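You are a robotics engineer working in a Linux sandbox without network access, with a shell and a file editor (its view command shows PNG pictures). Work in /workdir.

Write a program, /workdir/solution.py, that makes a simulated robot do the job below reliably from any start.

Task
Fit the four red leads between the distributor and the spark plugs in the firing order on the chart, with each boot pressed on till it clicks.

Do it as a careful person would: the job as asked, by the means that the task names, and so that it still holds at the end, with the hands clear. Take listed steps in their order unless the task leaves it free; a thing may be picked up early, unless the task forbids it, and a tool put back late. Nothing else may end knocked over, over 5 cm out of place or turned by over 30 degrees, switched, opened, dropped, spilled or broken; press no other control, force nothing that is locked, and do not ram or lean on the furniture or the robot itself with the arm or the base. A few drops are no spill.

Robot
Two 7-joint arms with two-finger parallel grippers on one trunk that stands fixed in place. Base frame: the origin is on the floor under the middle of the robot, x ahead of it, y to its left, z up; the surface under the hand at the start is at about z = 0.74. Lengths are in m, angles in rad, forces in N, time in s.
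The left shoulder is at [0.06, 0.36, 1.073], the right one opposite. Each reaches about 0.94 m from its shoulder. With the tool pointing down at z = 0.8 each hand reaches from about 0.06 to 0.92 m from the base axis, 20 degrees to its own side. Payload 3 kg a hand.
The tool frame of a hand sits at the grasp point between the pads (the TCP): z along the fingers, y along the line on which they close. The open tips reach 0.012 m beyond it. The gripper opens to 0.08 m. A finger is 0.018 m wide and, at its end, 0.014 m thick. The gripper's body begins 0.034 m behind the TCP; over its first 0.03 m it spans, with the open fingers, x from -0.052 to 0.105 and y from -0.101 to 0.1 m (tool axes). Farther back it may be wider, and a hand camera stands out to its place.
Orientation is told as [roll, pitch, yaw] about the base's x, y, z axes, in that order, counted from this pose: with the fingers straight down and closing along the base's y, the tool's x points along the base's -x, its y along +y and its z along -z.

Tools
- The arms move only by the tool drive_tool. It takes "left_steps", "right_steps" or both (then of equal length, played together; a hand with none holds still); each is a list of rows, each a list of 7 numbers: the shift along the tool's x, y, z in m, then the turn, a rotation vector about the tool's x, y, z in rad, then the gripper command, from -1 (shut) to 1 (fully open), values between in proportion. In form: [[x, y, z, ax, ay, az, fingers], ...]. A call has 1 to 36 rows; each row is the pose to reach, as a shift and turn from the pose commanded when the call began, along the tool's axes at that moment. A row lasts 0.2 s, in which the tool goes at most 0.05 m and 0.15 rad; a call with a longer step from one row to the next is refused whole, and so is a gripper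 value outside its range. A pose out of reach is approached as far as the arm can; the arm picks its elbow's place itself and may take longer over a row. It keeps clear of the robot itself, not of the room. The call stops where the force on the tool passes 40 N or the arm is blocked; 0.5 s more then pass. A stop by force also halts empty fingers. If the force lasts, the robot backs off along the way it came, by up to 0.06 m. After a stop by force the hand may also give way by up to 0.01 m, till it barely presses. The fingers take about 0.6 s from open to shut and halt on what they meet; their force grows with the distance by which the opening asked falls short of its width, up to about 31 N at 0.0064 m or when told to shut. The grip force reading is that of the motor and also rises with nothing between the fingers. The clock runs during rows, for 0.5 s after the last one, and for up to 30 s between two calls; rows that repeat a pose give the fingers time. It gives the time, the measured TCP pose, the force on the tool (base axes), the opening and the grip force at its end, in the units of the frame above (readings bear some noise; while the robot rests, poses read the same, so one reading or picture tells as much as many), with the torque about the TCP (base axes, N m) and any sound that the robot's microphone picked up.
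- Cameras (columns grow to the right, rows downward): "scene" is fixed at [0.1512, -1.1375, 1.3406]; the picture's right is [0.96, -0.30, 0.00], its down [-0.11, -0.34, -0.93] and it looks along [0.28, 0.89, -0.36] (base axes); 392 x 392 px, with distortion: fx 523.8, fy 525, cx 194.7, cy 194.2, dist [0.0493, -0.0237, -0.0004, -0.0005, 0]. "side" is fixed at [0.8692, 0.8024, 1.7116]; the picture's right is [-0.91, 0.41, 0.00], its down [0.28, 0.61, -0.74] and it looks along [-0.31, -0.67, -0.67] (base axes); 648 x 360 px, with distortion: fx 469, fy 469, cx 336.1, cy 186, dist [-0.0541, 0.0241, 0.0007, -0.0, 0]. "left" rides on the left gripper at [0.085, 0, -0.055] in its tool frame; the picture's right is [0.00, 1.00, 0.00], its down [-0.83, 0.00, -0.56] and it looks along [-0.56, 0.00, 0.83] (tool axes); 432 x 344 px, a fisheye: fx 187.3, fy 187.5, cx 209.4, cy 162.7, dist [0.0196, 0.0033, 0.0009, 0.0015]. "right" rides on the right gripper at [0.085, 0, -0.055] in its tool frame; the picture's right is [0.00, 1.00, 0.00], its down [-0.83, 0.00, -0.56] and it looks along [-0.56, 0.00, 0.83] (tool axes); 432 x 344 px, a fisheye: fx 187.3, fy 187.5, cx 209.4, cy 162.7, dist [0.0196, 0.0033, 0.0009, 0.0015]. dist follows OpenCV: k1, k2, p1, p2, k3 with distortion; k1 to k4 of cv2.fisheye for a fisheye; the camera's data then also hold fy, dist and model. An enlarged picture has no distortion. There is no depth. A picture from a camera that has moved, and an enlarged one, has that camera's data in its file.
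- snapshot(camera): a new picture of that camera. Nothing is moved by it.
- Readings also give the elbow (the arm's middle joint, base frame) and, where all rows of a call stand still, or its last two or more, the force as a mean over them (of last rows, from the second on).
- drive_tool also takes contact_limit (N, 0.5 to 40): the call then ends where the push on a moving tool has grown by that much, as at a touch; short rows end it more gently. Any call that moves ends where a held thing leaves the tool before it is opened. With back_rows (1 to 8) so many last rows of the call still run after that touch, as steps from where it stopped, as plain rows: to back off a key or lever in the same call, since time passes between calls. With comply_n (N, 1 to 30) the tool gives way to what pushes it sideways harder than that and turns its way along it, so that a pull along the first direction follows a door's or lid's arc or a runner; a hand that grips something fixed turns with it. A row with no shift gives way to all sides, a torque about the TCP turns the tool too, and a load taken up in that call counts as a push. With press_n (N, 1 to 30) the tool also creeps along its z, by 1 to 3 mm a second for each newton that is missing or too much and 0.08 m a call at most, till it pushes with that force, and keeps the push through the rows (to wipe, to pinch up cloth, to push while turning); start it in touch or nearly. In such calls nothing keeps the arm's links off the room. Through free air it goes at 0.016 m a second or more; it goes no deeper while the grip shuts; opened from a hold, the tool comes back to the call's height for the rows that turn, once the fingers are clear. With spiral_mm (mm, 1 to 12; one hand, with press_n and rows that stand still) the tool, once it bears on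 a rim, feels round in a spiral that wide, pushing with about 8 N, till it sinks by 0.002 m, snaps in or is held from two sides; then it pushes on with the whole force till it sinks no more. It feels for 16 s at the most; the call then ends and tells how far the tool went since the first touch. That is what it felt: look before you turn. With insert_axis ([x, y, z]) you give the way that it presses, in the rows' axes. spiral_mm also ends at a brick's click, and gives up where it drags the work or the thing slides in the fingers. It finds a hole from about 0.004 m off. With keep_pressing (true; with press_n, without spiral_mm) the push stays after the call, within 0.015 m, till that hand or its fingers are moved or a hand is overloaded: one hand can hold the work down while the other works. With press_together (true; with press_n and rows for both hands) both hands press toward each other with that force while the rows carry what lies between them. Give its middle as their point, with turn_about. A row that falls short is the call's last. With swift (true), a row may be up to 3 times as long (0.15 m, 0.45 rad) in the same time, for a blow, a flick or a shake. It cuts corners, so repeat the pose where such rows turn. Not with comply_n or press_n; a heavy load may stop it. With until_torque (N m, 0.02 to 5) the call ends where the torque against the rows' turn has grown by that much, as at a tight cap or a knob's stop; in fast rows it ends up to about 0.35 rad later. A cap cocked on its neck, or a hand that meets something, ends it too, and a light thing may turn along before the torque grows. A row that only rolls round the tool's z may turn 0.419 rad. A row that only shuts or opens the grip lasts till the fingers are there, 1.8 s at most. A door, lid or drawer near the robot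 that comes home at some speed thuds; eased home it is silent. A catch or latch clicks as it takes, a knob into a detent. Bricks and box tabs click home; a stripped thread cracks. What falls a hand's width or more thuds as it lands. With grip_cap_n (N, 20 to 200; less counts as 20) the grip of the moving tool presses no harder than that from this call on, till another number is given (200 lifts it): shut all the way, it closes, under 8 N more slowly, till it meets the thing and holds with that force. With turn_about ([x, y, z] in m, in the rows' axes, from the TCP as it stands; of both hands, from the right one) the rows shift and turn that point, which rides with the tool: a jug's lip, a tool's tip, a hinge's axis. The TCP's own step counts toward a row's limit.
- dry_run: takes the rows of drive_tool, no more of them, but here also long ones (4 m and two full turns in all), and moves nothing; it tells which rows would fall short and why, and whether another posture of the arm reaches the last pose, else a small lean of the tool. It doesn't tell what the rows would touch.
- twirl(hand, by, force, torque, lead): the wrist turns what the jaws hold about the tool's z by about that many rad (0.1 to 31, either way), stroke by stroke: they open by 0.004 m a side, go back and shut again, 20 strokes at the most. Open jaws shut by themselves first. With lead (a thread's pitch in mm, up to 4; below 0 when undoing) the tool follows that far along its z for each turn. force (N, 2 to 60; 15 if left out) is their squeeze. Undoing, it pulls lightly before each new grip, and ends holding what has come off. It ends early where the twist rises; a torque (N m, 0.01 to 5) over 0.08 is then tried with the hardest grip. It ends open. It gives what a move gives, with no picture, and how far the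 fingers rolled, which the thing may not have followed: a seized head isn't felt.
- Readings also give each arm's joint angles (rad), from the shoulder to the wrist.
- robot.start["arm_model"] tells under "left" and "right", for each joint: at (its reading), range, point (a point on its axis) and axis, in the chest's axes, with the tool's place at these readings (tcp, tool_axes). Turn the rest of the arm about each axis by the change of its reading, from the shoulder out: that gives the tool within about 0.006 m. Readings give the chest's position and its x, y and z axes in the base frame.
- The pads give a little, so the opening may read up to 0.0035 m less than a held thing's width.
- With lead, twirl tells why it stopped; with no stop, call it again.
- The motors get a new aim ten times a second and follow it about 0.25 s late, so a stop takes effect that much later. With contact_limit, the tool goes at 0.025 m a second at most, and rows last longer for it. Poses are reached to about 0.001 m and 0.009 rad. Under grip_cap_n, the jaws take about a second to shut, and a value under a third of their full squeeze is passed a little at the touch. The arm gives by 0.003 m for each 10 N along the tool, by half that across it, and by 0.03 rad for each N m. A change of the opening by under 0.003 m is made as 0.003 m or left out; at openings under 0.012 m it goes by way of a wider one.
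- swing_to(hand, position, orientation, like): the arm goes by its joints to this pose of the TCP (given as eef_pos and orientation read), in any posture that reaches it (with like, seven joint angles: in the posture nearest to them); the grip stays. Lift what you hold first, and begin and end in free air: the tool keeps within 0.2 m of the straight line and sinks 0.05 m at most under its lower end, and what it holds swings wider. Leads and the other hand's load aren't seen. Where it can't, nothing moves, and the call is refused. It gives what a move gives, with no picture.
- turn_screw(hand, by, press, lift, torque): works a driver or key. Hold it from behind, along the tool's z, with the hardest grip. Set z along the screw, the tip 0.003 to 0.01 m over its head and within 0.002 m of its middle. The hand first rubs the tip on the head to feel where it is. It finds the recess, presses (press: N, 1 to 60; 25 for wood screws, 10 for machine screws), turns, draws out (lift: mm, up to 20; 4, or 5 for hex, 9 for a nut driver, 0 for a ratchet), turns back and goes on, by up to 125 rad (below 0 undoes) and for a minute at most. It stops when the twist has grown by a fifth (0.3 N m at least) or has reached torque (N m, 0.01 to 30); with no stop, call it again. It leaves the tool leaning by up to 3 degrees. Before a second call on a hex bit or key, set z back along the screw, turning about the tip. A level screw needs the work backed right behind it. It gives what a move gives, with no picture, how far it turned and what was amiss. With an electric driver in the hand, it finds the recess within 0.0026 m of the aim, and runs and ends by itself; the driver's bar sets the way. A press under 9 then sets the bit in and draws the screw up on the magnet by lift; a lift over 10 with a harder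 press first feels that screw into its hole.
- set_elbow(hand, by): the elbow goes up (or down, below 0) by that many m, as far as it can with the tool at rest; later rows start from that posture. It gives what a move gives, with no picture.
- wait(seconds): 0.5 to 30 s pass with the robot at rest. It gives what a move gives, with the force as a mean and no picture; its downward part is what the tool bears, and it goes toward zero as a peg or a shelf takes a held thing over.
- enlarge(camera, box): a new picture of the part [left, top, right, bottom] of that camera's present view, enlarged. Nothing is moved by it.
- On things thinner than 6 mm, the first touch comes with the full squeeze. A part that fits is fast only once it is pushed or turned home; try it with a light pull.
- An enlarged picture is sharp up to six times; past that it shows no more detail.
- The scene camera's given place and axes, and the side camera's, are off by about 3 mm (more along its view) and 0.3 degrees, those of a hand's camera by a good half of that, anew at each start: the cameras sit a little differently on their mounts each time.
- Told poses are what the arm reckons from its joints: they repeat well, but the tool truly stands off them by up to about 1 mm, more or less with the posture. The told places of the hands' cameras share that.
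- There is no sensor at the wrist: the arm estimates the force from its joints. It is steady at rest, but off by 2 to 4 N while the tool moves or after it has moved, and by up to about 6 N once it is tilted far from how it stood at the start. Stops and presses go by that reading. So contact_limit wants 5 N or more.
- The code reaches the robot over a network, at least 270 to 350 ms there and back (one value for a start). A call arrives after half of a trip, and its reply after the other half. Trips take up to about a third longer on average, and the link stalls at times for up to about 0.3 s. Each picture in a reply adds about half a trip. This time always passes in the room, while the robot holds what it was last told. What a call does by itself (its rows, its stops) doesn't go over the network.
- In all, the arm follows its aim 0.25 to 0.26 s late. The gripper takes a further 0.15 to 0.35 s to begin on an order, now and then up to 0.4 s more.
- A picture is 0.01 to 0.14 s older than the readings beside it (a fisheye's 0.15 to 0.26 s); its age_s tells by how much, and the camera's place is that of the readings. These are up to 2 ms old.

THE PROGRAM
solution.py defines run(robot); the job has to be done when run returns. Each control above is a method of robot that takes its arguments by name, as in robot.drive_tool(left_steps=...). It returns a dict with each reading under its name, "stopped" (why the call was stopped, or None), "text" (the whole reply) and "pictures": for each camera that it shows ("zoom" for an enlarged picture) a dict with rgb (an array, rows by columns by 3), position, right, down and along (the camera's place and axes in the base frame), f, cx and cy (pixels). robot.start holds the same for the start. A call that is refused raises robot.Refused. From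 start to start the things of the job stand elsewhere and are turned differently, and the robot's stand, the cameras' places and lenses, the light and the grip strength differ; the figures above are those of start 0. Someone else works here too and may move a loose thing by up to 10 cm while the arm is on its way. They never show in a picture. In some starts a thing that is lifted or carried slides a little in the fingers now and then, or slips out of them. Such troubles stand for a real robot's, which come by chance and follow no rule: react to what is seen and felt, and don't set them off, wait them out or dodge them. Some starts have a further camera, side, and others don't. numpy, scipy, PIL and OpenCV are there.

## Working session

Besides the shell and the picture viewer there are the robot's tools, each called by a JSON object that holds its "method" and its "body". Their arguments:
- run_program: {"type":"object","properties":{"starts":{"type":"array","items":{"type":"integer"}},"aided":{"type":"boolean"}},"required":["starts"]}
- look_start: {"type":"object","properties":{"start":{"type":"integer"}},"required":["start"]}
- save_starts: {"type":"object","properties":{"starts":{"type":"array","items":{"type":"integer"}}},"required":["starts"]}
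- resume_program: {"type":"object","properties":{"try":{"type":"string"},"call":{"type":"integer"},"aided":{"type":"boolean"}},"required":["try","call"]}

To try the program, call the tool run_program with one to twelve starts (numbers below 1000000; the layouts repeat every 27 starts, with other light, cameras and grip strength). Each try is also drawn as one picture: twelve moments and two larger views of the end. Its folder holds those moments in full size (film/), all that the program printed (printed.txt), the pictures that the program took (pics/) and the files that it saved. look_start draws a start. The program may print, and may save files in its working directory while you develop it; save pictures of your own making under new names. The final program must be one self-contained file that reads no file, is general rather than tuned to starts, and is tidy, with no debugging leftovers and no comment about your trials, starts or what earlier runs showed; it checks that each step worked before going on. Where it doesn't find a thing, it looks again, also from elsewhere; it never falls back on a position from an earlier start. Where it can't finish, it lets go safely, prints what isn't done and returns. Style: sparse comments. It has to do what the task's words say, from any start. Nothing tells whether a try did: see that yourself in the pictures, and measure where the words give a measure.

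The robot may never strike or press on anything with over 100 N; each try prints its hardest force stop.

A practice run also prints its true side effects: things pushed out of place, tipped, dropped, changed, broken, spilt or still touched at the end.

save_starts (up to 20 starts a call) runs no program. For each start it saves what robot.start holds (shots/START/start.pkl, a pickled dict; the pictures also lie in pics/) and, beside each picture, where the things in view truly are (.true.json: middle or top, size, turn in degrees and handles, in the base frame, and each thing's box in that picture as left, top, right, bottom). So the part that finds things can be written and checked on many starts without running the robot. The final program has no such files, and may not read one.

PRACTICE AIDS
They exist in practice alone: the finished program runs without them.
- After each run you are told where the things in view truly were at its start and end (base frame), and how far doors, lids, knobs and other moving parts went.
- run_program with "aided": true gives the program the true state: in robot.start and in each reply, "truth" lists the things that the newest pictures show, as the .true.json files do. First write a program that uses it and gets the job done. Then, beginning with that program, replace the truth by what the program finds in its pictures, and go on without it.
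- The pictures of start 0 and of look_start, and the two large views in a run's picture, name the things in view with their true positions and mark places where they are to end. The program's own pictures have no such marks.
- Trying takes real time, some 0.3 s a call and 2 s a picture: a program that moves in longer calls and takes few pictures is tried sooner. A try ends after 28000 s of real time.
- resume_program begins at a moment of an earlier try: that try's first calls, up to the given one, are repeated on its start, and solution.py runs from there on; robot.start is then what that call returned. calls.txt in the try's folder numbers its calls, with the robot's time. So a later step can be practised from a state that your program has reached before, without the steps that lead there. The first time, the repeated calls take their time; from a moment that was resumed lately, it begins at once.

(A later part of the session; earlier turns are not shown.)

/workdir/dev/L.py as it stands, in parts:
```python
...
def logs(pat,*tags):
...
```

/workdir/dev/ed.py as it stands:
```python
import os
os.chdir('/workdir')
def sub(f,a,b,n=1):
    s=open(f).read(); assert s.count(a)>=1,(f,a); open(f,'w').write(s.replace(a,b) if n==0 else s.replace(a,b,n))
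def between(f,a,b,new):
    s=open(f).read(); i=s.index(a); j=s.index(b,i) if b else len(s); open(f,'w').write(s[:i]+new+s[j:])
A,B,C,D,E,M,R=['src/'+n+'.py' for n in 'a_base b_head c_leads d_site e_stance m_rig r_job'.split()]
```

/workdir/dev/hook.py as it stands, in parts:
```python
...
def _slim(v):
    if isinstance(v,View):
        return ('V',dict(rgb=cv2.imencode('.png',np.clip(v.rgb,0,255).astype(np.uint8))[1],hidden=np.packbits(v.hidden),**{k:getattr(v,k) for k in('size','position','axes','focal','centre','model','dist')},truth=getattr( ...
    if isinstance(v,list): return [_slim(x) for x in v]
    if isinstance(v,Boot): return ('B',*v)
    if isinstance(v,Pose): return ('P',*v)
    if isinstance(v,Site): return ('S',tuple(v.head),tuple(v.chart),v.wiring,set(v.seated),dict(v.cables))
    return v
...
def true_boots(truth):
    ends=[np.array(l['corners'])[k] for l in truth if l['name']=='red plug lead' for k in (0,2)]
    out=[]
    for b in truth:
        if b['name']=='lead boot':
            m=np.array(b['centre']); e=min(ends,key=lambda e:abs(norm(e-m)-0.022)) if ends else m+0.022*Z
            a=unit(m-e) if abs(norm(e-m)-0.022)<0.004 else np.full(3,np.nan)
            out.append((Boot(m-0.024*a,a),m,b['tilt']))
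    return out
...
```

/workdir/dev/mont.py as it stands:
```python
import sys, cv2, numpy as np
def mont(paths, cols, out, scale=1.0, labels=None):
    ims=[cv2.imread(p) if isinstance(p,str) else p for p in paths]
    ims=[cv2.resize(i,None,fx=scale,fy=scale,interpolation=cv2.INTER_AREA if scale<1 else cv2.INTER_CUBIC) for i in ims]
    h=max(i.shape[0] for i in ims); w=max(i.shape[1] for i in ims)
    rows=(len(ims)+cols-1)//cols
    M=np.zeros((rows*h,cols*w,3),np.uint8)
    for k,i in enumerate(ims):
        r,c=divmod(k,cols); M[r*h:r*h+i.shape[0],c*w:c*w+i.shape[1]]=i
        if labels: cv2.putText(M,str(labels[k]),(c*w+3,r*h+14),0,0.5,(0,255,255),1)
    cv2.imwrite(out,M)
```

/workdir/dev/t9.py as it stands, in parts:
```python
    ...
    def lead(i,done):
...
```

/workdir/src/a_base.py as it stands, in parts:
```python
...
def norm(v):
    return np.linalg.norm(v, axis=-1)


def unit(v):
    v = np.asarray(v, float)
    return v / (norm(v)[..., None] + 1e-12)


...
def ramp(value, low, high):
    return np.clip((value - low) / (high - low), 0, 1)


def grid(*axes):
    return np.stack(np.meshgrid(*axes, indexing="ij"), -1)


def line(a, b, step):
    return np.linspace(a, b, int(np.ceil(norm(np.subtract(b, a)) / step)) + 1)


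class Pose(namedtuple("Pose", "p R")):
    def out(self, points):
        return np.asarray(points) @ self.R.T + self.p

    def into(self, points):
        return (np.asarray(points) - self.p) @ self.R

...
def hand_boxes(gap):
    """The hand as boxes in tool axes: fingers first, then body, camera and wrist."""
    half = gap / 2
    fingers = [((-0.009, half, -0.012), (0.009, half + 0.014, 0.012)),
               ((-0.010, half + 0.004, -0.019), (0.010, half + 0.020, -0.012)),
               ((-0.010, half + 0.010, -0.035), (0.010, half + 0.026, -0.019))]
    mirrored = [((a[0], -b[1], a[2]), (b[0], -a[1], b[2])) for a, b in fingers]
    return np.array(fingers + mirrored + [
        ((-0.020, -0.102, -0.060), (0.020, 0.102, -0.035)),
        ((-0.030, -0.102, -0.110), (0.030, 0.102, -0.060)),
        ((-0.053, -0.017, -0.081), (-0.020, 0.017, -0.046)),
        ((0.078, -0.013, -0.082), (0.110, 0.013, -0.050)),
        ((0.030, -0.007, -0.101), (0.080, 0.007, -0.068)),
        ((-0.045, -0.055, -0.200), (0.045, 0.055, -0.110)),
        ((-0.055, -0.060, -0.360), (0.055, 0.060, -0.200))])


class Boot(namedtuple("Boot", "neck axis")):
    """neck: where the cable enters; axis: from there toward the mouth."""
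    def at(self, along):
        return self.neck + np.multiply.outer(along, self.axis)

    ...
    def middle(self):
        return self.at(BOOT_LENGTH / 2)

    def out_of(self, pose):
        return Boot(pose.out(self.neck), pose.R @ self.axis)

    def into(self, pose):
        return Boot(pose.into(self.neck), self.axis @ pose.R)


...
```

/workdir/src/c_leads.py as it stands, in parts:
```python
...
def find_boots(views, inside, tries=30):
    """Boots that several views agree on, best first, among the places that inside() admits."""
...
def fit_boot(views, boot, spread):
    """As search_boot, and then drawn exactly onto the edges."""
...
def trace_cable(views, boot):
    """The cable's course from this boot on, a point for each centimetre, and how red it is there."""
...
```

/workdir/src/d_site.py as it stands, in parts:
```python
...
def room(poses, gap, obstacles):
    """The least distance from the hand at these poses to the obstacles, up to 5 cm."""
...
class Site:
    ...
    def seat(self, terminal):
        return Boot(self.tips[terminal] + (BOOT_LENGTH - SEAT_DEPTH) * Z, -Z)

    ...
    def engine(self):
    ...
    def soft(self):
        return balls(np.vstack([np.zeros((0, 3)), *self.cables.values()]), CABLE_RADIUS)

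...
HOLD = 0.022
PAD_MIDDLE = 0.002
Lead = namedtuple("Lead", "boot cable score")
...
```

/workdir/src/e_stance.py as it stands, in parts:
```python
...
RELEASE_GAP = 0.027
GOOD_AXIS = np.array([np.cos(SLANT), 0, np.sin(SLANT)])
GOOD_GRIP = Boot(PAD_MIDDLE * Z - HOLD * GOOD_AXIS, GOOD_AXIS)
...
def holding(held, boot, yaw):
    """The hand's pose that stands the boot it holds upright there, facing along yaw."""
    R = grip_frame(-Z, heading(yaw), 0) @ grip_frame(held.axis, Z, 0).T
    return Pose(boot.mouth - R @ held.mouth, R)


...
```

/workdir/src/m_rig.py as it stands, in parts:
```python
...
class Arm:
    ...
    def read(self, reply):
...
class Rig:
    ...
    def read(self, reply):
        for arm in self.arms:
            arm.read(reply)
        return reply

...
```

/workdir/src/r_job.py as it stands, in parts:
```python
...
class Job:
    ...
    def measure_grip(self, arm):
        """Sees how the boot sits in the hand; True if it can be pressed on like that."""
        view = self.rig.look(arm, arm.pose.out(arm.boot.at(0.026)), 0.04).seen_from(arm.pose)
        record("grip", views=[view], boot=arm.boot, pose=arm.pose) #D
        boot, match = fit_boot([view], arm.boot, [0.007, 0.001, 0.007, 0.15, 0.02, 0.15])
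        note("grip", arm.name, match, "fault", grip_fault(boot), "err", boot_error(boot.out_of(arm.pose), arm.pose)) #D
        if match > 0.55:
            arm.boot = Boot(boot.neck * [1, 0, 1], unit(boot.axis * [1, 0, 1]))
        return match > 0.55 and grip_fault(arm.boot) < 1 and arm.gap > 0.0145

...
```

```bash
cd /workdir/dev && cat > y1.py <<'EOF'
from L import *
for pat in ('018_start*','022_start*'):
  sites={e.run:e.site for e in logs(pat,'leads')}
  for e in logs(pat,'grip'):
    s=sites[e.run]; b=e.boot.out_of(e.pose); d=norm(s.tips-b.mouth); t=d.argmin()
    if d[t]<0.025 and t>=4:
        bt,m=fit_boot(e.views,e.boot,[0.007, 0.001, 0.007, 0.15, 0.02, 0.15]); held=Boot(bt.neck*[1,0,1],unit(bt.axis*[1,0,1]))
        yaw=np.arctan2(e.pose.R[1,2],e.pose.R[0,2]); home=holding(held,s.seat(t),yaw)
        cam=s.head.into(home.out([0.085,0,-0.055]))
        print(e.run,t,f'yaw {np.degrees(yaw):.0f} slant {np.degrees(np.arcsin(-home.R[2,2])):.1f}','tcp',np.round((home.p-s.tips[t])*1000,1),'cam',np.round(cam*1000,1),'room',round(1000*room([home],RELEASE_GAP,s.engine[norm(s.engine[:,:3]-s.tips[t])>0.04]),1))
EOF
python3 y1.py
```

```text
018_0 6 yaw 90 slant 42.8 tcp [ 0.  -5.3  5.7] cam [   0.7 -188.4   70.7] room 19.8
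018_0 5 yaw -90 slant 41.7 tcp [-0.   7.5  4.8] cam [ -0.5 190.2  68. ] room 19.2
018_0 5 yaw -90 slant 37.8 tcp [-0.   2.8  6.4] cam [ -0.3 183.4  62.9] room 10.3
018_13 6 yaw 90 slant 45.4 tcp [ 0.  -1.6  7.8] cam [   0.3 -185.7   77.3] room 22.0
018_13 5 yaw -90 slant 37.5 tcp [0.  1.9 9.1] cam [  0.2 182.3  65.2] room 10.7
018_3 6 yaw 90 slant 44.8 tcp [ 0.  -2.9  7.9] cam [   0.4 -186.8   76.3] room 22.4
018_3 6 yaw 90 slant 40.9 tcp [ 0.  -1.4  7.8] cam [   0.3 -183.6   69.5] room 15.2
018_3 7 yaw -5 slant 36.1 tcp [-1.   0.1  8.1] cam [ -95.2 -141.5   61.9] room 6.0
018_3 5 yaw -135 slant 47.8 tcp [2.  2.  7.4] cam [ 73.  157.3  81.2] room 13.4
018_3 5 yaw -135 slant 46.0 tcp [1.3 1.3 5.9] cam [ 71.3 156.8  76.5] room 12.3
018_3 4 yaw -140 slant 37.5 tcp [0.7 0.6 7.1] cam [ 73.9 211.9  63.1] room 19.5
018_6 6 yaw 135 slant 34.3 tcp [ 0.8 -0.9  7.8] cam [  66.6 -152.1   58.6] room 9.9
018_6 7 yaw 140 slant 35.3 tcp [ 2.2 -1.8  8.1] cam [  74.1 -212.3   60.4] room 15.5
018_6 5 yaw -90 slant 42.3 tcp [0.  5.1 5.1] cam [  0.3 188.   69.3] room 18.5
018_6 5 yaw -90 slant 35.9 tcp [-0.  -0.6  7. ] cam [  0.7 178.8  60.5] room 4.8
018_6 4 yaw -140 slant 36.3 tcp [1.4 1.1 7.8] cam [ 73.9 211.9  61.9] room 17.7
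022_0 6 yaw 90 slant 31.2 tcp [ 0.  -0.5  6.9] cam [   0.2 -176.7   52.7] room -2.3
022_0 7 yaw 145 slant 37.1 tcp [ 3.4 -2.4  7.6] cam [  81.6 -206.7   63. ] room 32.2
022_0 5 yaw -90 slant 35.7 tcp [-0.   0.3  7.4] cam [ -0.3 179.6  60.5] room 5.5
022_0 4 yaw -140 slant 34.5 tcp [0.9 0.8 7.3] cam [ 72.5 210.8  58.4] room 14.2
022_1 6 yaw 45 slant 37.0 tcp [-1.5 -1.5  7.6] cam [ -69.1 -153.3   62.7] room 12.1
022_1 7 yaw 145 slant 36.8 tcp [ 1.  -0.7  7.4] cam [  78.9 -205.    62.3] room 30.7
022_1 5 yaw -90 slant 37.0 tcp [-0.   1.7  7.1] cam [ -0.4 181.8  62.4] room 8.6
022_1 4 yaw -140 slant 36.2 tcp [1.2 1.  6.5] cam [ 73.4 212.1  60.4] room 16.7
022_13 6 yaw 90 slant 37.6 tcp [-0.  -2.1  7.3] cam [  -0.6 -182.6   63.6] room 10.0
022_13 7 yaw 145 slant 31.9 tcp [ 0.6 -0.4  6.7] cam [  75.5 -203.1   53.6] room 26.4
022_13 5 yaw -135 slant 37.0 tcp [1.  1.  6.8] cam [ 68.3 153.3  62.1] room 11.6
022_13 4 yaw -140 slant 35.3 tcp [1.3 1.1 7.1] cam [ 73.3 211.5  59.5] room 16.8
022_19 6 yaw 90 slant 36.4 tcp [-0.  -0.8  6.4] cam [  -0.6 -180.5   60.6] room 6.3
022_19 7 yaw 145 slant 33.6 tcp [ 3.9 -2.7  6.8] cam [  79.8 -206.2   56.5] room 28.1
022_19 5 yaw -130 slant 33.2 tcp [1.3 1.6 7.2] cam [ 60.6 157.6  56.1] room 3.4
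022_19 4 yaw -140 slant 36.5 tcp [0.8 0.6 8.9] cam [ 73.3 211.7  63.3] room 17.5
022_2 6 yaw 90 slant 30.3 tcp [ 0.  -1.2  7.1] cam [   0.2 -176.6   51.5] room -4.6
022_2 6 yaw 90 slant 34.6 tcp [ 0.  -1.9  7.3] cam [   0.2 -180.5   58.6] room 4.9
022_2 7 yaw 0 slant 35.8 tcp [-0.5 -0.   7.7] cam [ -94.9 -150.8   60.9] room 11.4
022_2 5 yaw -135 slant 35.6 tcp [0.5 0.5 6.9] cam [ 67.3 151.9  59.8] room 10.8
022_7 6 yaw 45 slant 34.7 tcp [-1.1 -1.1  7.6] cam [ -66.9 -152.8   59.1] room 10.4
022_7 7 yaw 145 slant 43.6 tcp [ 2.  -1.4  7.7] cam [  82.6 -207.8   74.1] room 31.9
022_7 5 yaw -90 slant 34.9 tcp [-0.   0.3  7.1] cam [ -0.2 179.   58.8] room 3.9
```

```bash
cd /workdir/dev && cat > y2.py <<'EOF'
from L import *
for pat in ('022_start2','018_start3','022_start0','022_start13'):
  sites={e.run:e.site for e in logs(pat,'leads')}
  print(pat)
  out=''
  for e in logs(pat,'grip'):
    s=sites[e.run]; b=e.boot.out_of(e.pose); d=norm(s.tips-b.mouth); t=d.argmin()
    bt,m=fit_boot(e.views,e.boot,[0.007, 0.001, 0.007, 0.15, 0.02, 0.15])
    side='r' if e.pose.R[1,2]>0 else 'l'
    out+=f"{side}{t if d[t]<0.1 else '-'}{'*' if d[t]<0.025 else ''}:{np.degrees(np.arcsin(bt.axis[2])):.0f} "
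  print(out)
s=sites[e.run]; s.seated=set()
for t in (6,7,2,3):
  print('terminal',t)
  hard=s.hard(but=t); hard=hard[norm(hard[:,:2]-s.tips[t,:2])<0.42]
  for sl in (28,31,34,37,40,43,46,49):
    a=np.radians(sl); ax=np.array([np.cos(a),0,np.sin(a)]); held=Boot(PAD_MIDDLE*Z-HOLD*ax,ax)
    print(sl,*[f"{1000*room([holding(held,s.seat(t),np.radians(y))],RELEASE_GAP,hard):4.0f}" for y in range(-20,200,10)])
  print('  ',*[f'{y:4d}' for y in range(-20,200,10)])
  if t==7: break
EOF
python3 y2.py
```

```text
022_start2
r-:36 l-:40 r7:47 r6*:30 r7:34 r6*:35 l2:35 l2*:35 r-:36 r-:36 l7:36 r7*:36 r3:34 r3*:34 l-:35 l-:40 l4:36 l5*:36 r1:39 r1*:39 
018_start3
r-:38 l-:41 r7:38 r6*:45 r7:39 r6*:41 l2:34 l2*:33 l-:37 l-:36 l7:36 l7*:36 l3:37 l3*:36 l-:36 l-:37 l4:35 l5*:48 l4:42 l5*:46 l1:36 l1*:35 l-:37 l-:37 l4:46 l4*:37 l0:37 l0*:38 
022_start0
r-:30 l-:37 r7:34 r6*:31 l2:37 l2*:38 r-:39 r-:37 r7:37 r7*:37 r1:36 r3*:37 l-:37 r-:36 l4:36 l5*:36 r1:35 r1*:35 l-:35 r-:35 l4:35 l4*:35 l0:35 l0*:34 
022_start13
r-:37 l-:37 r7:39 r6*:38 l2:36 l2*:37 l-:35 r-:37 r7:36 r7*:32 l1:37 l3*:37 l-:36 r-:36 l4:36 l5*:37 r1:36 r1*:38 l-:36 l-:37 l4:35 l4*:35 l0:37 l0*:34 
terminal 6
28  -23  -16  -13    0    8    8    5   -2  -11  -13   -9   -7   -9  -13  -11   -2    5    8    8  -16  -15  -17
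31  -23  -16  -13    0    8    8    7    0  -10  -12   -5   -2   -5  -12  -10    0    7    8    8   -8  -13  -17
34  -23  -16  -12    0    8    8    8    4   -7   -8   -1    4   -1   -8   -7    4    8    8    8    0  -12  -16
37  -23  -16  -12   -0    8    8    8    7   -3   -3    4    8    4   -3   -3    7    8    8    8   -0  -12  -16
40  -23  -16  -11   -0    8    8    8    8    2    2    8    8    8    2    2    8    8    8    8   -0  -12  -16
43  -21  -16  -11   -0    8    8    8    8    7    7    8    8    8    7    7    8    8    8    8   -0  -11  -16
46  -19  -17  -10   -2    8    8    8    8    8    8    8    8    8    8    8    8    8    8    8   -2  -10  -17
49  -16  -17  -13   -4    5    8    8    8    8    8    8    8    8    8    8    8    8    8    5   -4  -13  -17
    -20  -10    0   10   20   30   40   50   60   70   80   90  100  110  120  130  140  150  160  170  180  190
terminal 7
28   -6    1    8    8    8    8    5  -18  -34  -47  -51  -52  -51  -47  -34  -18    5    8    8    8  -15  -14
31   -6    1    8    8    8    8    7  -13  -33  -44  -50  -53  -50  -44  -33  -13    7    8    8    8   -4   -4
34   -6    1    8    8    8    8    8  -13  -24  -34  -41  -43  -41  -34  -24  -13    8    8    8    8    8    1
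37   -6    1    8    8    8    8    8  -13  -22  -31  -36  -35  -36  -31  -22  -13    8    8    8    8    8    1
40   -6    1    8    8    8    8    8    5  -10  -16  -21  -18  -21  -16  -10    5    8    8    8    8    8    1
43   -6    1    8    8    8    8    8    8    5   -3   -4   -1   -4   -3    5    8    8    8    8    8    8    1
46   -5    1    8    8    8    8    8    8    8    8    8    8    8    8    8    8    8    8    8    8    8    1
49   -5    1    8    8    8    8    8    8    8    8    8    8    8    8    8    8    8    8    8    8    8    1
    -20  -10    0   10   20   30   40   50   60   70   80   90  100  110  120  130  140  150  160  170  180  190
```

```bash
cd /workdir/dev && grep -E " grip " ../runs/022_start2/notes.txt | head -8; grep -E " grip " ../runs/018_start3/notes.txt | head -22; cat v6.py
```

```text
111 c66 grip right 0.894 fault 0.0525 err [-0.5 0.4 -0.7] tilt 46/46
111 c67 grip left 0.905 fault 0.166 err [0.7 -0.3 0.7] tilt 9/14
117 c70 grip right 0.896 fault 0.194 err [-0.7 0.7 -1.4] tilt 3/3
120 c72 grip right 0.874 fault 0.326 err [-0.4 1.0 -1.6] tilt 3/0
134 c78 grip right 0.882 fault 0.153 err [-0.3 -0.0 -1.3] tilt 4/5
136 c80 grip right 0.895 fault 0.123 err [-0.5 1.0 -0.9] tilt 1/1
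161 c93 grip left 0.902 fault 0.0943 err [-0.1 0.2 -0.5] tilt 5/6
163 c95 grip left 0.884 fault 0.111 err [-0.1 -0.1 0.1] tilt 0/1
112 c61 grip right 0.914 fault 0.0486 err [-0.9 -0.7 2.3] tilt 44/45
112 c62 grip left 0.853 fault 0.198 err [1.2 0.4 1.7] tilt 8/14
119 c64 grip right 0.854 fault 0.0447 err [0.7 0.1 2.1] tilt 1/1
121 c66 grip right 0.858 fault 0.0719 err [1.0 -0.1 1.9] tilt 1/1
145 c79 grip right 0.751 fault 0.345 err [1.4 -0.6 1.2] tilt 8/2
148 c81 grip right 0.861 fault 0.26 err [0.9 -0.0 2.4] tilt 1/5
178 c100 grip left 0.842 fault 0.162 err [-1.1 0.1 1.7] tilt 7/8
180 c102 grip left 0.859 fault 0.206 err [-1.0 0.1 1.6] tilt 1/1
306 c166 grip right 0.824 fault 0.0839 err [-0.6 0.2 1.0] tilt 46/46
306 c167 grip left 0.949 fault 0.492 err [-0.8 1.5 1.4] tilt 16/16
313 c169 grip right 0.919 fault 0.0875 err [-0.1 0.4 0.9] tilt 0/0
315 c171 grip right 0.918 fault 0.0864 err [0.6 0.5 0.6] tilt 1/0
345 c188 grip left 0.924 fault 0.458 err [-0.8 1.7 1.5] tilt 0/0
347 c190 grip left 0.934 fault 0.423 err [-0.1 1.0 0.6] tilt 1/0
476 c254 grip left 0.759 fault 0.132 err [-1.0 0.7 0.9] tilt 47/46
476 c255 grip right 0.902 fault 0.0959 err [-0.7 0.7 1.1] tilt 14/14
483 c257 grip left 0.803 fault 0.169 err [-0.4 1.4 1.7] tilt 0/1
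485 c259 grip left 0.813 fault 0.539 err [-2.8 1.4 4.7] tilt 12/0
514 c276 grip left 0.961 fault 0.255 err [-0.9 0.9 2.4] tilt 6/7
517 c278 grip left 0.892 fault 0.44 err [-1.0 1.6 2.4] tilt 4/1
550 c298 grip right 0.879 fault 0.136 err [0.4 0.2 0.0] tilt 1/1
552 c300 grip right 0.84 fault 0.163 err [0.6 0.1 0.1] tilt 1/0
from L import *
def pic(v,boots,txt):
    im=bgr(v); im[v.hidden>0]//=2; im=(255*(im/255.)**0.6).astype(np.uint8)
    for b,c in zip(boots,((0,255,255),(0,255,0))):
        if np.isfinite(b.axis).all(): dots(im,v,outline(v.position,b.neck,b.axis,0)[0],c,1)
    cv2.putText(im,txt,(5,20),0,0.6,(0,255,0),2); return im
if __name__=='__main__':
    ims=[]
    for e in logs('018*','grip'):
        v=e.views[0]; b,s=fit_boot([v],e.boot,[0.007, 0.001, 0.007, 0.15, 0.02, 0.15])
        tb,m,_=min(true_boots(e.truth),key=lambda t:norm(t[1]-e.pose.p)); er=b.middle-e.pose.into(m)
        if norm(er[[0,2]])>0.0025 or s<0.7: print(e.run,e.i,s,er); ims.append(pic(v,[b,e.boot],f'{e.run} {e.i} {s:.2f}'))
    e=list(logs('018_start13','near'))[-1]; ims.append(pic(e.views[0],[e.boot],'near'))
    e=list(logs('018_start13','hang'))[-1]; ims+= [pic(v,[],'hang') for v in e.views]
    mont(ims[:9],3,'m1.png')
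```

```bash
cd /workdir/dev && cat > y3.py <<'EOF'
from L import *
rows=[]
def truth_in_hand(e):
    tb,m,t=min(true_boots(e.truth),key=lambda t:norm(t[1]-e.pose.p)); return tb.into(e.pose),e.pose.into(m),t
sl=lambda b:np.degrees(np.arctan2(b.axis[2],b.axis[0]))
for pat in ('018_start*','022_start*'):
  sites={e.run:e.site for e in logs(pat,'leads')}
  for e in logs(pat,'grip'):
    s=sites[e.run]; b=e.boot.out_of(e.pose); d=norm(s.tips-b.mouth); t=d.argmin()
    tb,m,tilt=truth_in_hand(e)
    if norm(m)>0.03: continue
    rows.append((e.run,e.i,2 if d[t]<0.025 else 1 if d[t]<0.1 else 0,e.views[0],e.boot,tb,m,tilt,e.pose))
pickle.dump([(r[0],r[1],r[2],_slim(r[3]),*[tuple(x) for x in r[4:6]],r[6],r[7],tuple(r[8])) for r in rows],open('grips.pkl','wb')) if False else None
T=np.array([[r[2],sl(r[5]),*r[6]*1000] for r in rows])
for k in range(3):
    q=T[T[:,0]==k]; print(k,len(q),np.isfinite(q[:,1]).sum(),'slant',np.nanpercentile(q[:,1],[0,10,50,90,100]),'x',np.percentile(q[:,2],[0,10,50,90,100]),'z',np.percentile(q[:,4],[0,10,50,90,100]))
for r in rows:
    bt,m=fit_boot([r[3]],r[4],[0.007, 0.001, 0.007, 0.15, 0.02, 0.15])
    if abs(sl(bt)-sl(r[5]))>4.5 or norm(bt.middle-r[6])>0.003: print(r[:3],f'{m:.2f} slant prior {sl(r[4]):.0f} fit {sl(bt):.0f} true {sl(r[5]):.0f}',(bt.middle-r[6])*1000)
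EOF
python3 y3.py
```

```text
0 108 108 slant [31.9345 34.7576 36.928  38.5603 40.2664] x [-1.4072  0.3105  1.4958  2.755   3.4082] z [0.8083 2.3679 3.7023 4.9295 8.0225]
1 74 61 slant [32.7945 34.0793 36.7722 39.6816 41.2785] x [-0.9355  0.6882  1.4601  2.6093  3.8276] z [-0.4846  1.8231  3.4809  4.9511  6.7002]
2 73 56 slant [32.704  33.9073 36.1129 38.1752 41.9277] x [-0.9452  0.6609  1.4932  2.6922  3.6222] z [-0.2788  1.7515  3.4946  5.1813  6.4638]
('018_0', 3, 2) 0.81 slant prior 37 fit 43 true 39 [-3.3555  1.1517  1.6368]
('018_0', 21, 2) 0.80 slant prior 36 fit 42 true 36 [-4.0575  0.6081  1.4746]
('018_13', 2, 1) 0.88 slant prior 37 fit 45 true 37 [0.0852 0.3057 0.1169]
('018_13', 3, 2) 0.87 slant prior 44 fit 45 true 36 [-1.0501  0.521   1.4118]
('018_13', 11, 0) 0.92 slant prior 37 fit 43 true 38 [-0.4662 -1.8833  0.3432]
('018_13', 20, 1) 0.91 slant prior 37 fit 46 true 37 [-0.3251 -0.0034 -1.647 ]
('018_13', 22, 1) 0.88 slant prior 38 fit 35 true 40 [ 0.1037 -0.3104 -0.599 ]
('018_3', 1, 0) 0.85 slant prior 37 fit 41 true 35 [0.9958 0.4375 1.8218]
('018_3', 3, 2) 0.86 slant prior 37 fit 45 true 37 [-0.4544 -0.0981  3.6824]
('018_3', 17, 2) 0.81 slant prior 35 fit 48 true 35 [-2.8421  1.4333  4.7274]
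('018_3', 19, 2) 0.89 slant prior 42 fit 46 true 42 [-1.116   1.5633  2.4829]
('018_3', 24, 1) 0.81 slant prior 37 fit 46 true nan [-1.7359  1.189   2.7796]
('018_6', 15, 2) 0.69 slant prior 36 fit 42 true nan [-5.2567 -0.2806  2.78  ]
('018_6', 21, 0) 0.92 slant prior 37 fit 44 true 34 [-1.3573  0.2397  0.9515]
('022_0', 0, 0) 0.84 slant prior 37 fit 30 true 36 [ 0.3575  0.1899 -0.9738]
('022_1', 10, 1) 0.90 slant prior 35 fit 41 true 33 [ 0.8845 -1.0829  1.2257]
('022_1', 23, 2) 0.91 slant prior 37 fit 33 true 38 [ 1.359   2.4772 -2.1274]
('022_19', 1, 0) 0.83 slant prior 37 fit 33 true 38 [-0.2785 -0.6935 -0.1706]
('022_19', 2, 1) 0.79 slant prior 38 fit 43 true 38 [-0.1847  0.5637  1.5449]
('022_2', 1, 0) 0.90 slant prior 37 fit 40 true 36 [ 0.4361 -0.2773  0.7872]
('022_2', 2, 1) 0.86 slant prior 36 fit 47 true 33 [-0.6774  0.4874 -1.2037]
('022_7', 0, 0) 0.81 slant prior 37 fit 30 true 38 [ 0.2409  0.611  -0.51  ]
('022_7', 1, 0) 0.92 slant prior 37 fit 41 true 34 [ 1.1082 -1.2451  0.2681]
('022_7', 9, 2) 0.89 slant prior 38 fit 44 true 36 [-0.6653  0.3903  1.5722]
('022_7', 13, 0) 0.91 slant prior 37 fit 43 true 37 [0.1158 1.3253 2.1982]
```

```bash
cd /workdir/dev && cat > y3.py <<'EOF'
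from L import *
rows=[]
def truth_in_hand(e):
    tb,m,t=min(true_boots(e.truth),key=lambda t:norm(t[1]-e.pose.p)); return tb.into(e.pose),e.pose.into(m),t
sl=lambda b:np.degrees(np.arctan2(b.axis[2],b.axis[0]))
for pat in ('018_start*','022_start*'):
  for e in logs(pat,'grip'):
    tb,m,tilt=truth_in_hand(e)
    if norm(m)>0.03 or not np.isfinite(tb.axis).all(): continue
    rows.append((e.run,e.i,e.views[0],tb,m))
N=np.cross(Y,GOOD_AXIS)
res={}
for name,spread in dict(prior=None,wide=[0.007, 0.001, 0.007, 0.15, 0.02, 0.15],mid=[0.004,0.001,0.004,0.02,0.02,0.02],tight=[0.004,0.001,0.004,0.008,0.02,0.008],tight2=[0.002,0.001,0.002,0.008,0.02,0.008]).items():
    E=[]
    for r in rows:
        b,m=fit_boot([r[2]],GOOD_GRIP,spread) if spread else (GOOD_GRIP,0)
        d=(b.middle-r[4])*1000
        E.append([sl(b)-sl(r[3]),d@GOOD_AXIS,d@N,(b.mouth-r[3].mouth)@N*1000,m])
    E=res[name]=np.array(E); print(name,'mean',E.mean(0),'sd',E.std(0),'max',abs(E).max(0))
print('match wide - tight',np.percentile(res['wide'][:,4]-res['tight'][:,4],[0,50,90,99,100]))
EOF
time python3 y3.py
```

```text
prior mean [ 0.3719 -0.1611  0.2447  0.089   0.    ] sd [1.817  0.7469 1.3555 1.712  0.    ] max [5.0655 2.4737 5.5693 6.8785 0.    ]
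wide mean [-0.0292  0.0102  0.2167  0.2293  0.8907] sd [2.7815 0.616  1.0532 1.946  0.049 ] max [12.7325  2.3293  5.5837 10.8878  1.    ]
mid mean [0.2846 0.1113 0.2051 0.086  0.8782] sd [1.7432 0.5881 0.9166 1.315  0.0576] max [4.7393 2.5703 4.1341 4.2354 1.    ]
tight mean [0.3578 0.1034 0.1668 0.017  0.8731] sd [1.8046 0.603  0.9226 1.3202 0.0594] max [5.0261 2.5156 4.0669 4.4584 1.    ]
tight2 mean [0.3565 0.0815 0.1797 0.0304 0.8725] sd [1.8045 0.6397 0.8966 1.3135 0.0584] max [5.0087 4.7034 3.0527 4.4703 1.    ]
match wide - tight [-0.0887  0.0084  0.0541  0.1638  0.1893]
real	1m22.152s
user	1m21.089s
sys	0m1.252s
```

```bash
cd /workdir && python3 - <<'EOF'
exec(open('/workdir/dev/ed.py').read())
sub(R,"""        boot, match = fit_boot([view], arm.boot, [0.007, 0.001, 0.007, 0.15, 0.02, 0.15])
""","""        # One view tells the slant poorly, so it is taken as unchanged unless it clearly isn't.
        boot, match = fit_boot([view], arm.boot, [0.004, 0.001, 0.004, 0.02, 0.02, 0.02])
        turned, turned_match = fit_boot([view], arm.boot, [0.007, 0.001, 0.007, 0.15, 0.02, 0.15])
        if turned_match > match + 0.2:
            boot, match = turned, turned_match
""")
sub(A,"((0.078, -0.013, -0.082), (0.110, 0.013, -0.050))","((0.078, -0.014, -0.082), (0.110, 0.014, -0.048))")
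EOF
grep -h " hang " runs/022_start*/notes.txt | awk '{print $4,$5,$7,$8,$9,$10}' | paste - - - - | head -20
cat > dev/y4.py <<'EOF'
import numpy as np
from scipy.optimize import least_squares
def hang(lean,L,W,EI,n=60):
    th=np.full(n,np.radians(lean)); ds=L/n
    for it in range(3000):
        x=np.cumsum(np.sin(th))*ds; xb=x[-1]+0.024*np.sin(th[-1]); x0=np.r_[0,x[:-1]]
        M=np.array([ds*np.sum(x[i:]-x0[i]) for i in range(n)])+W*(xb-x0)
        new=np.radians(lean)+np.cumsum(M)*ds/EI
        if abs(new-th).max()<1e-5: break
        th=th+0.05*(new-th)
    return np.sum(np.sin(th))*ds,np.sum(np.cos(th))*ds,180-np.degrees(th[-1])
if __name__=='__main__':
  for W in (0.03,0.1,0.2,0.4):
    r=least_squares(lambda p:(np.array(hang(45,0.3,W,np.exp(p[0])))-[0.187,-0.175,15.6])*[100,100,0.2],[np.log(0.002)],diff_step=1e-2)
    EI=np.exp(r.x[0]); print('W',W,'EI',EI,np.round(hang(45,0.3,W,EI),3))
    if W in (0.1,0.2):
      for sp in (0.05,0.1,0.15): print('   ',sp,[(l,*np.round(hang(l,0.3-sp,W,EI),3).tolist()) for l in (45,60,75,90)])
EOF
python3 dev/y4.py
```

```text
2 1 [-1.6 -1.1 3.2] 17.9	2 1 [-12.1 0.3 0.1] 15.6	2 1 [2.6 2.9 4.5] 17.1	2 1 [31.4 -2.8 8.3] 19
2 1 [-3.1 10.6 11.5] 17	2 1 [7.3 3.5 -1.1] 14.5	2 1 [-0.3 3.0 4.0] 17	2 1 [-15.9 7.0 -0.3] 15.5
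2 1 [1.7 3.6 3.7] 17.2	2 1 [2.4 0.9 2.3] 14.8	2 1 [1.1 -5.8 6.7] 14.5	2 1 [-31.3 0.3 6.8] 17
2 1 [0.3 -9.2 6.1] 21.1	2 1 [5.2 8.0 9.4] 18.7	2 1 [-2.7 -2.1 3.8] 18.4	2 1 [22.2 -4.8 11.6] 18.4
2 1 [-0.6 3.1 3.9] 17.3	2 1 [3.0 1.3 3.9] 15.7	2 1 [-0.8 0.2 2.0] 17.6	2 1 [-34.4 0.7 7.7] 16.4
2 1 [2.7 3.3 4.3] 16.8	2 1 [3.6 0.7 -0.0] 14.5	2 1 [-0.8 -3.0 5.6] 17.3	2 1 [24.9 -5.3 10.2] 17.4
2 1 [-5.8 0.7 3.0] 17.3	2 1 [5.0 2.6 0.3] 15	2 1 [-2.7 -0.6 -3.6] 16.3	2 1 [33.5 -0.8 14.6] 19.4
2 1 [5.6 5.4 12.8] 19.6	2 1 [18.6 -15.2 14.3] 19.1	2 1 [-20.6 -22.1 -30.7] 9.04	2 1 [-22.5 26.2 11.6] 11.2
2 1 [-9.0 4.5 -20.7] 14.9	2 1 [-16.0 16.2 4.0] 12.5	2 1 [-0.9 -1.2 3.4] 17.6	2 1 [-7.8 -1.8 0.8] 13.6
2 1 [0.8 2.0 3.7] 17.3	2 1 [-36.4 10.3 6.2] 15.7	2 1 [-0.9 -0.8 4.5] 17.6	2 1 [21.4 -8.1 10.7] 17
2 1 [2.5 1.0 1.5] 18.6	2 1 [-10.8 -1.1 0.2] 15.2	2 1 [-7.2 12.1 -1.8] 16.9	2 1 [-19.5 1.8 9.7] 18.2
2 1 [-5.2 9.3 11.2] 16.5	2 1 [6.1 3.7 -0.5] 14.4		
W 0.03 EI 0.0018493619612590386 [ 0.187 -0.183 21.238]
W 0.1 EI 0.0026686392750000336 [ 0.187 -0.179 18.839]
    0.05 [(45, 0.194, -0.106, 33.806), (60, 0.182, -0.136, 28.724), (75, 0.166, -0.163, 24.229), (90, 0.147, -0.185, 20.159)]
    0.1 [(45, 0.184, -0.027, 58.142), (60, 0.177, -0.064, 48.732), (75, 0.164, -0.096, 40.735), (90, 0.148, -0.123, 33.678)]
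    0.15 [(45, 0.141, 0.04, 91.189), (60, 0.146, 0.001, 75.865), (75, 0.143, -0.034, 63.091), (90, 0.133, -0.064, 51.974)]
W 0.2 EI 0.003803261650084777 [ 0.186 -0.177 17.342]
    0.05 [(45, 0.189, -0.11, 30.155), (60, 0.177, -0.139, 25.712), (75, 0.162, -0.164, 21.743), (90, 0.144, -0.186, 18.124)]
    0.1 [(45, 0.179, -0.039, 51.036), (60, 0.171, -0.073, 43.024), (75, 0.159, -0.102, 36.103), (90, 0.143, -0.128, 29.929)]
    0.15 [(45, 0.142, 0.026, 81.798), (60, 0.145, -0.01, 68.114), (75, 0.139, -0.043, 56.707), (90, 0.128, -0.071, 46.759)]
W 0.4 EI 0.006039726386473652 [ 0.186 -0.174 16.126]
```

```bash
cd /workdir/dev && cat > y5.py <<'EOF'
from L import *
def leads_of(e):
    V=e.views; found=find_boots(V[:3],e.site.is_open)+find_boots(V[3:],e.site.is_open); leads=[]
    for score, boot in sorted(found, key=lambda pair: -pair[0]):
        if all(norm(boot.middle - lead.boot.middle) > 0.016 for lead in leads):
            cable, red = trace_cable(V, boot)
            if red[:15].mean() > 0.5: leads.append(Lead(boot, cable, score))
    return leads
if __name__=='__main__':
  import matplotlib; matplotlib.use('Agg'); import matplotlib.pyplot as plt
  fig,ax=plt.subplots(2,4,figsize=(16,10)); ax=ax.ravel()
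  for a,(run,i) in zip(ax,eval(sys.argv[1])):
    e=list(logs(run,'leads'))[i]; L=leads_of(e); s=e.site
    h=s.hard(); h=h[abs(h[:,1])<0.4]; a.scatter(-h[:,1],h[:,0],s=1,c='0.7')
    for l in L:
        a.scatter(-l.cable[:,1],l.cable[:,0],c=l.cable[:,2],vmin=0.735,vmax=0.76,cmap='jet',s=12); p=l.boot.at(np.array([0,0.048])); a.plot(-p[:,1],p[:,0],'k',lw=4)
        a.text(-p[1,1],p[1,0],f'{l.score:.2f} z{l.boot.middle[2]:.3f}',fontsize=8)
    for b in e.truth:
        if b['name']=='lead boot': a.plot(-b['centre'][1],b['centre'][0],'m+',ms=14)
    a.set_aspect('equal'); a.set_title(f'{run} {i}')
  plt.tight_layout(); plt.savefig('m1.png',dpi=90)
EOF
python3 -c "import matplotlib; print(matplotlib.__version__)"; time python3 y5.py "[('022_start1',0),('022_start2',0),('022_start2',3),('022_start13',0),('022_start7',0),('022_start7',3),('022_start19',0),('022_start19',1)]"
```

```text
Traceback (most recent call last):
  File "<string>", line 1, in <module>
    import matplotlib; print(matplotlib.__version__)
    ^^^^^^^^^^^^^^^^^
ModuleNotFoundError: No module named 'matplotlib'
Traceback (most recent call last):
  File "/workdir/dev/y5.py", line 10, in <module>
    import matplotlib; matplotlib.use('Agg'); import matplotlib.pyplot as plt
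    ^^^^^^^^^^^^^^^^^
ModuleNotFoundError: No module named 'matplotlib'

real	0m0.392s
user	0m0.502s
sys	0m0.053s
```

```bash
cd /workdir/dev && cat > y5.py <<'EOF'
from L import *
def leads_of(e):
    V=e.views; found=find_boots(V[:3],e.site.is_open)+find_boots(V[3:],e.site.is_open); leads=[]
    for score, boot in sorted(found, key=lambda pair: -pair[0]):
        if all(norm(boot.middle - lead.boot.middle) > 0.016 for lead in leads):
            cable, red = trace_cable(V, boot)
            if red[:15].mean() > 0.5: leads.append(Lead(boot, cable, score))
    return leads
def plan_view(e,L,txt,extra=()):
    s=e.site; im=np.full((380,480,3),255,np.uint8); k=600
    px=lambda p:(int(240-k*(p[1]-s.head.p[1])),int(210-k*(p[0]-s.head.p[0])))
    for p in s.hard(): cv2.circle(im,px(p),1,(200,200,200),-1)
    for p in s.soft(): cv2.circle(im,px(p),1,(200,150,255),-1)
    for l in L:
        for p in l.cable: cv2.circle(im,px(p),2,cv2.applyColorMap(np.uint8([[255*ramp(p[2],0.735,0.76)]]),cv2.COLORMAP_JET)[0,0].tolist(),-1)
        cv2.line(im,px(l.boot.neck),px(l.boot.mouth),(0,0,0),5 if l.score else 1); cv2.putText(im,f'{l.score:.2f} {l.boot.middle[2]:.3f}'[1:],px(l.boot.mouth),0,0.35,(0,100,0),1)
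    for b in e.truth:
        if b['name']=='lead boot': cv2.drawMarker(im,px(b['centre']),(255,0,255),cv2.MARKER_CROSS,10,1)
    for pose,gap in extra:
        for lo,hi in hand_boxes(gap)[[0,3,6,9]]:
            c=pose.out(grid(*zip(lo,hi)).reshape(-1,3)); cv2.polylines(im,[cv2.convexHull(np.int32([px(p) for p in c]))],True,(255,120,0),1)
    cv2.putText(im,txt,(5,15),0,0.5,(0,0,0),1); return im
if __name__=='__main__':
  ims=[]
  for run,i in eval(sys.argv[1]):
    e=list(logs(run,'leads'))[i]; ims.append(plan_view(e,leads_of(e),f'{run} {i}'))
  mont(ims,3,'m1.png')
EOF
time python3 y5.py "[('022_start1',0),('022_start2',0),('022_start2',3),('022_start13',0),('022_start7',0),('022_start7',3),('022_start19',0),('022_start19',1),('018_start3',0)]"
```

```text
real	1m42.975s
user	1m42.116s
sys	0m0.950s
```

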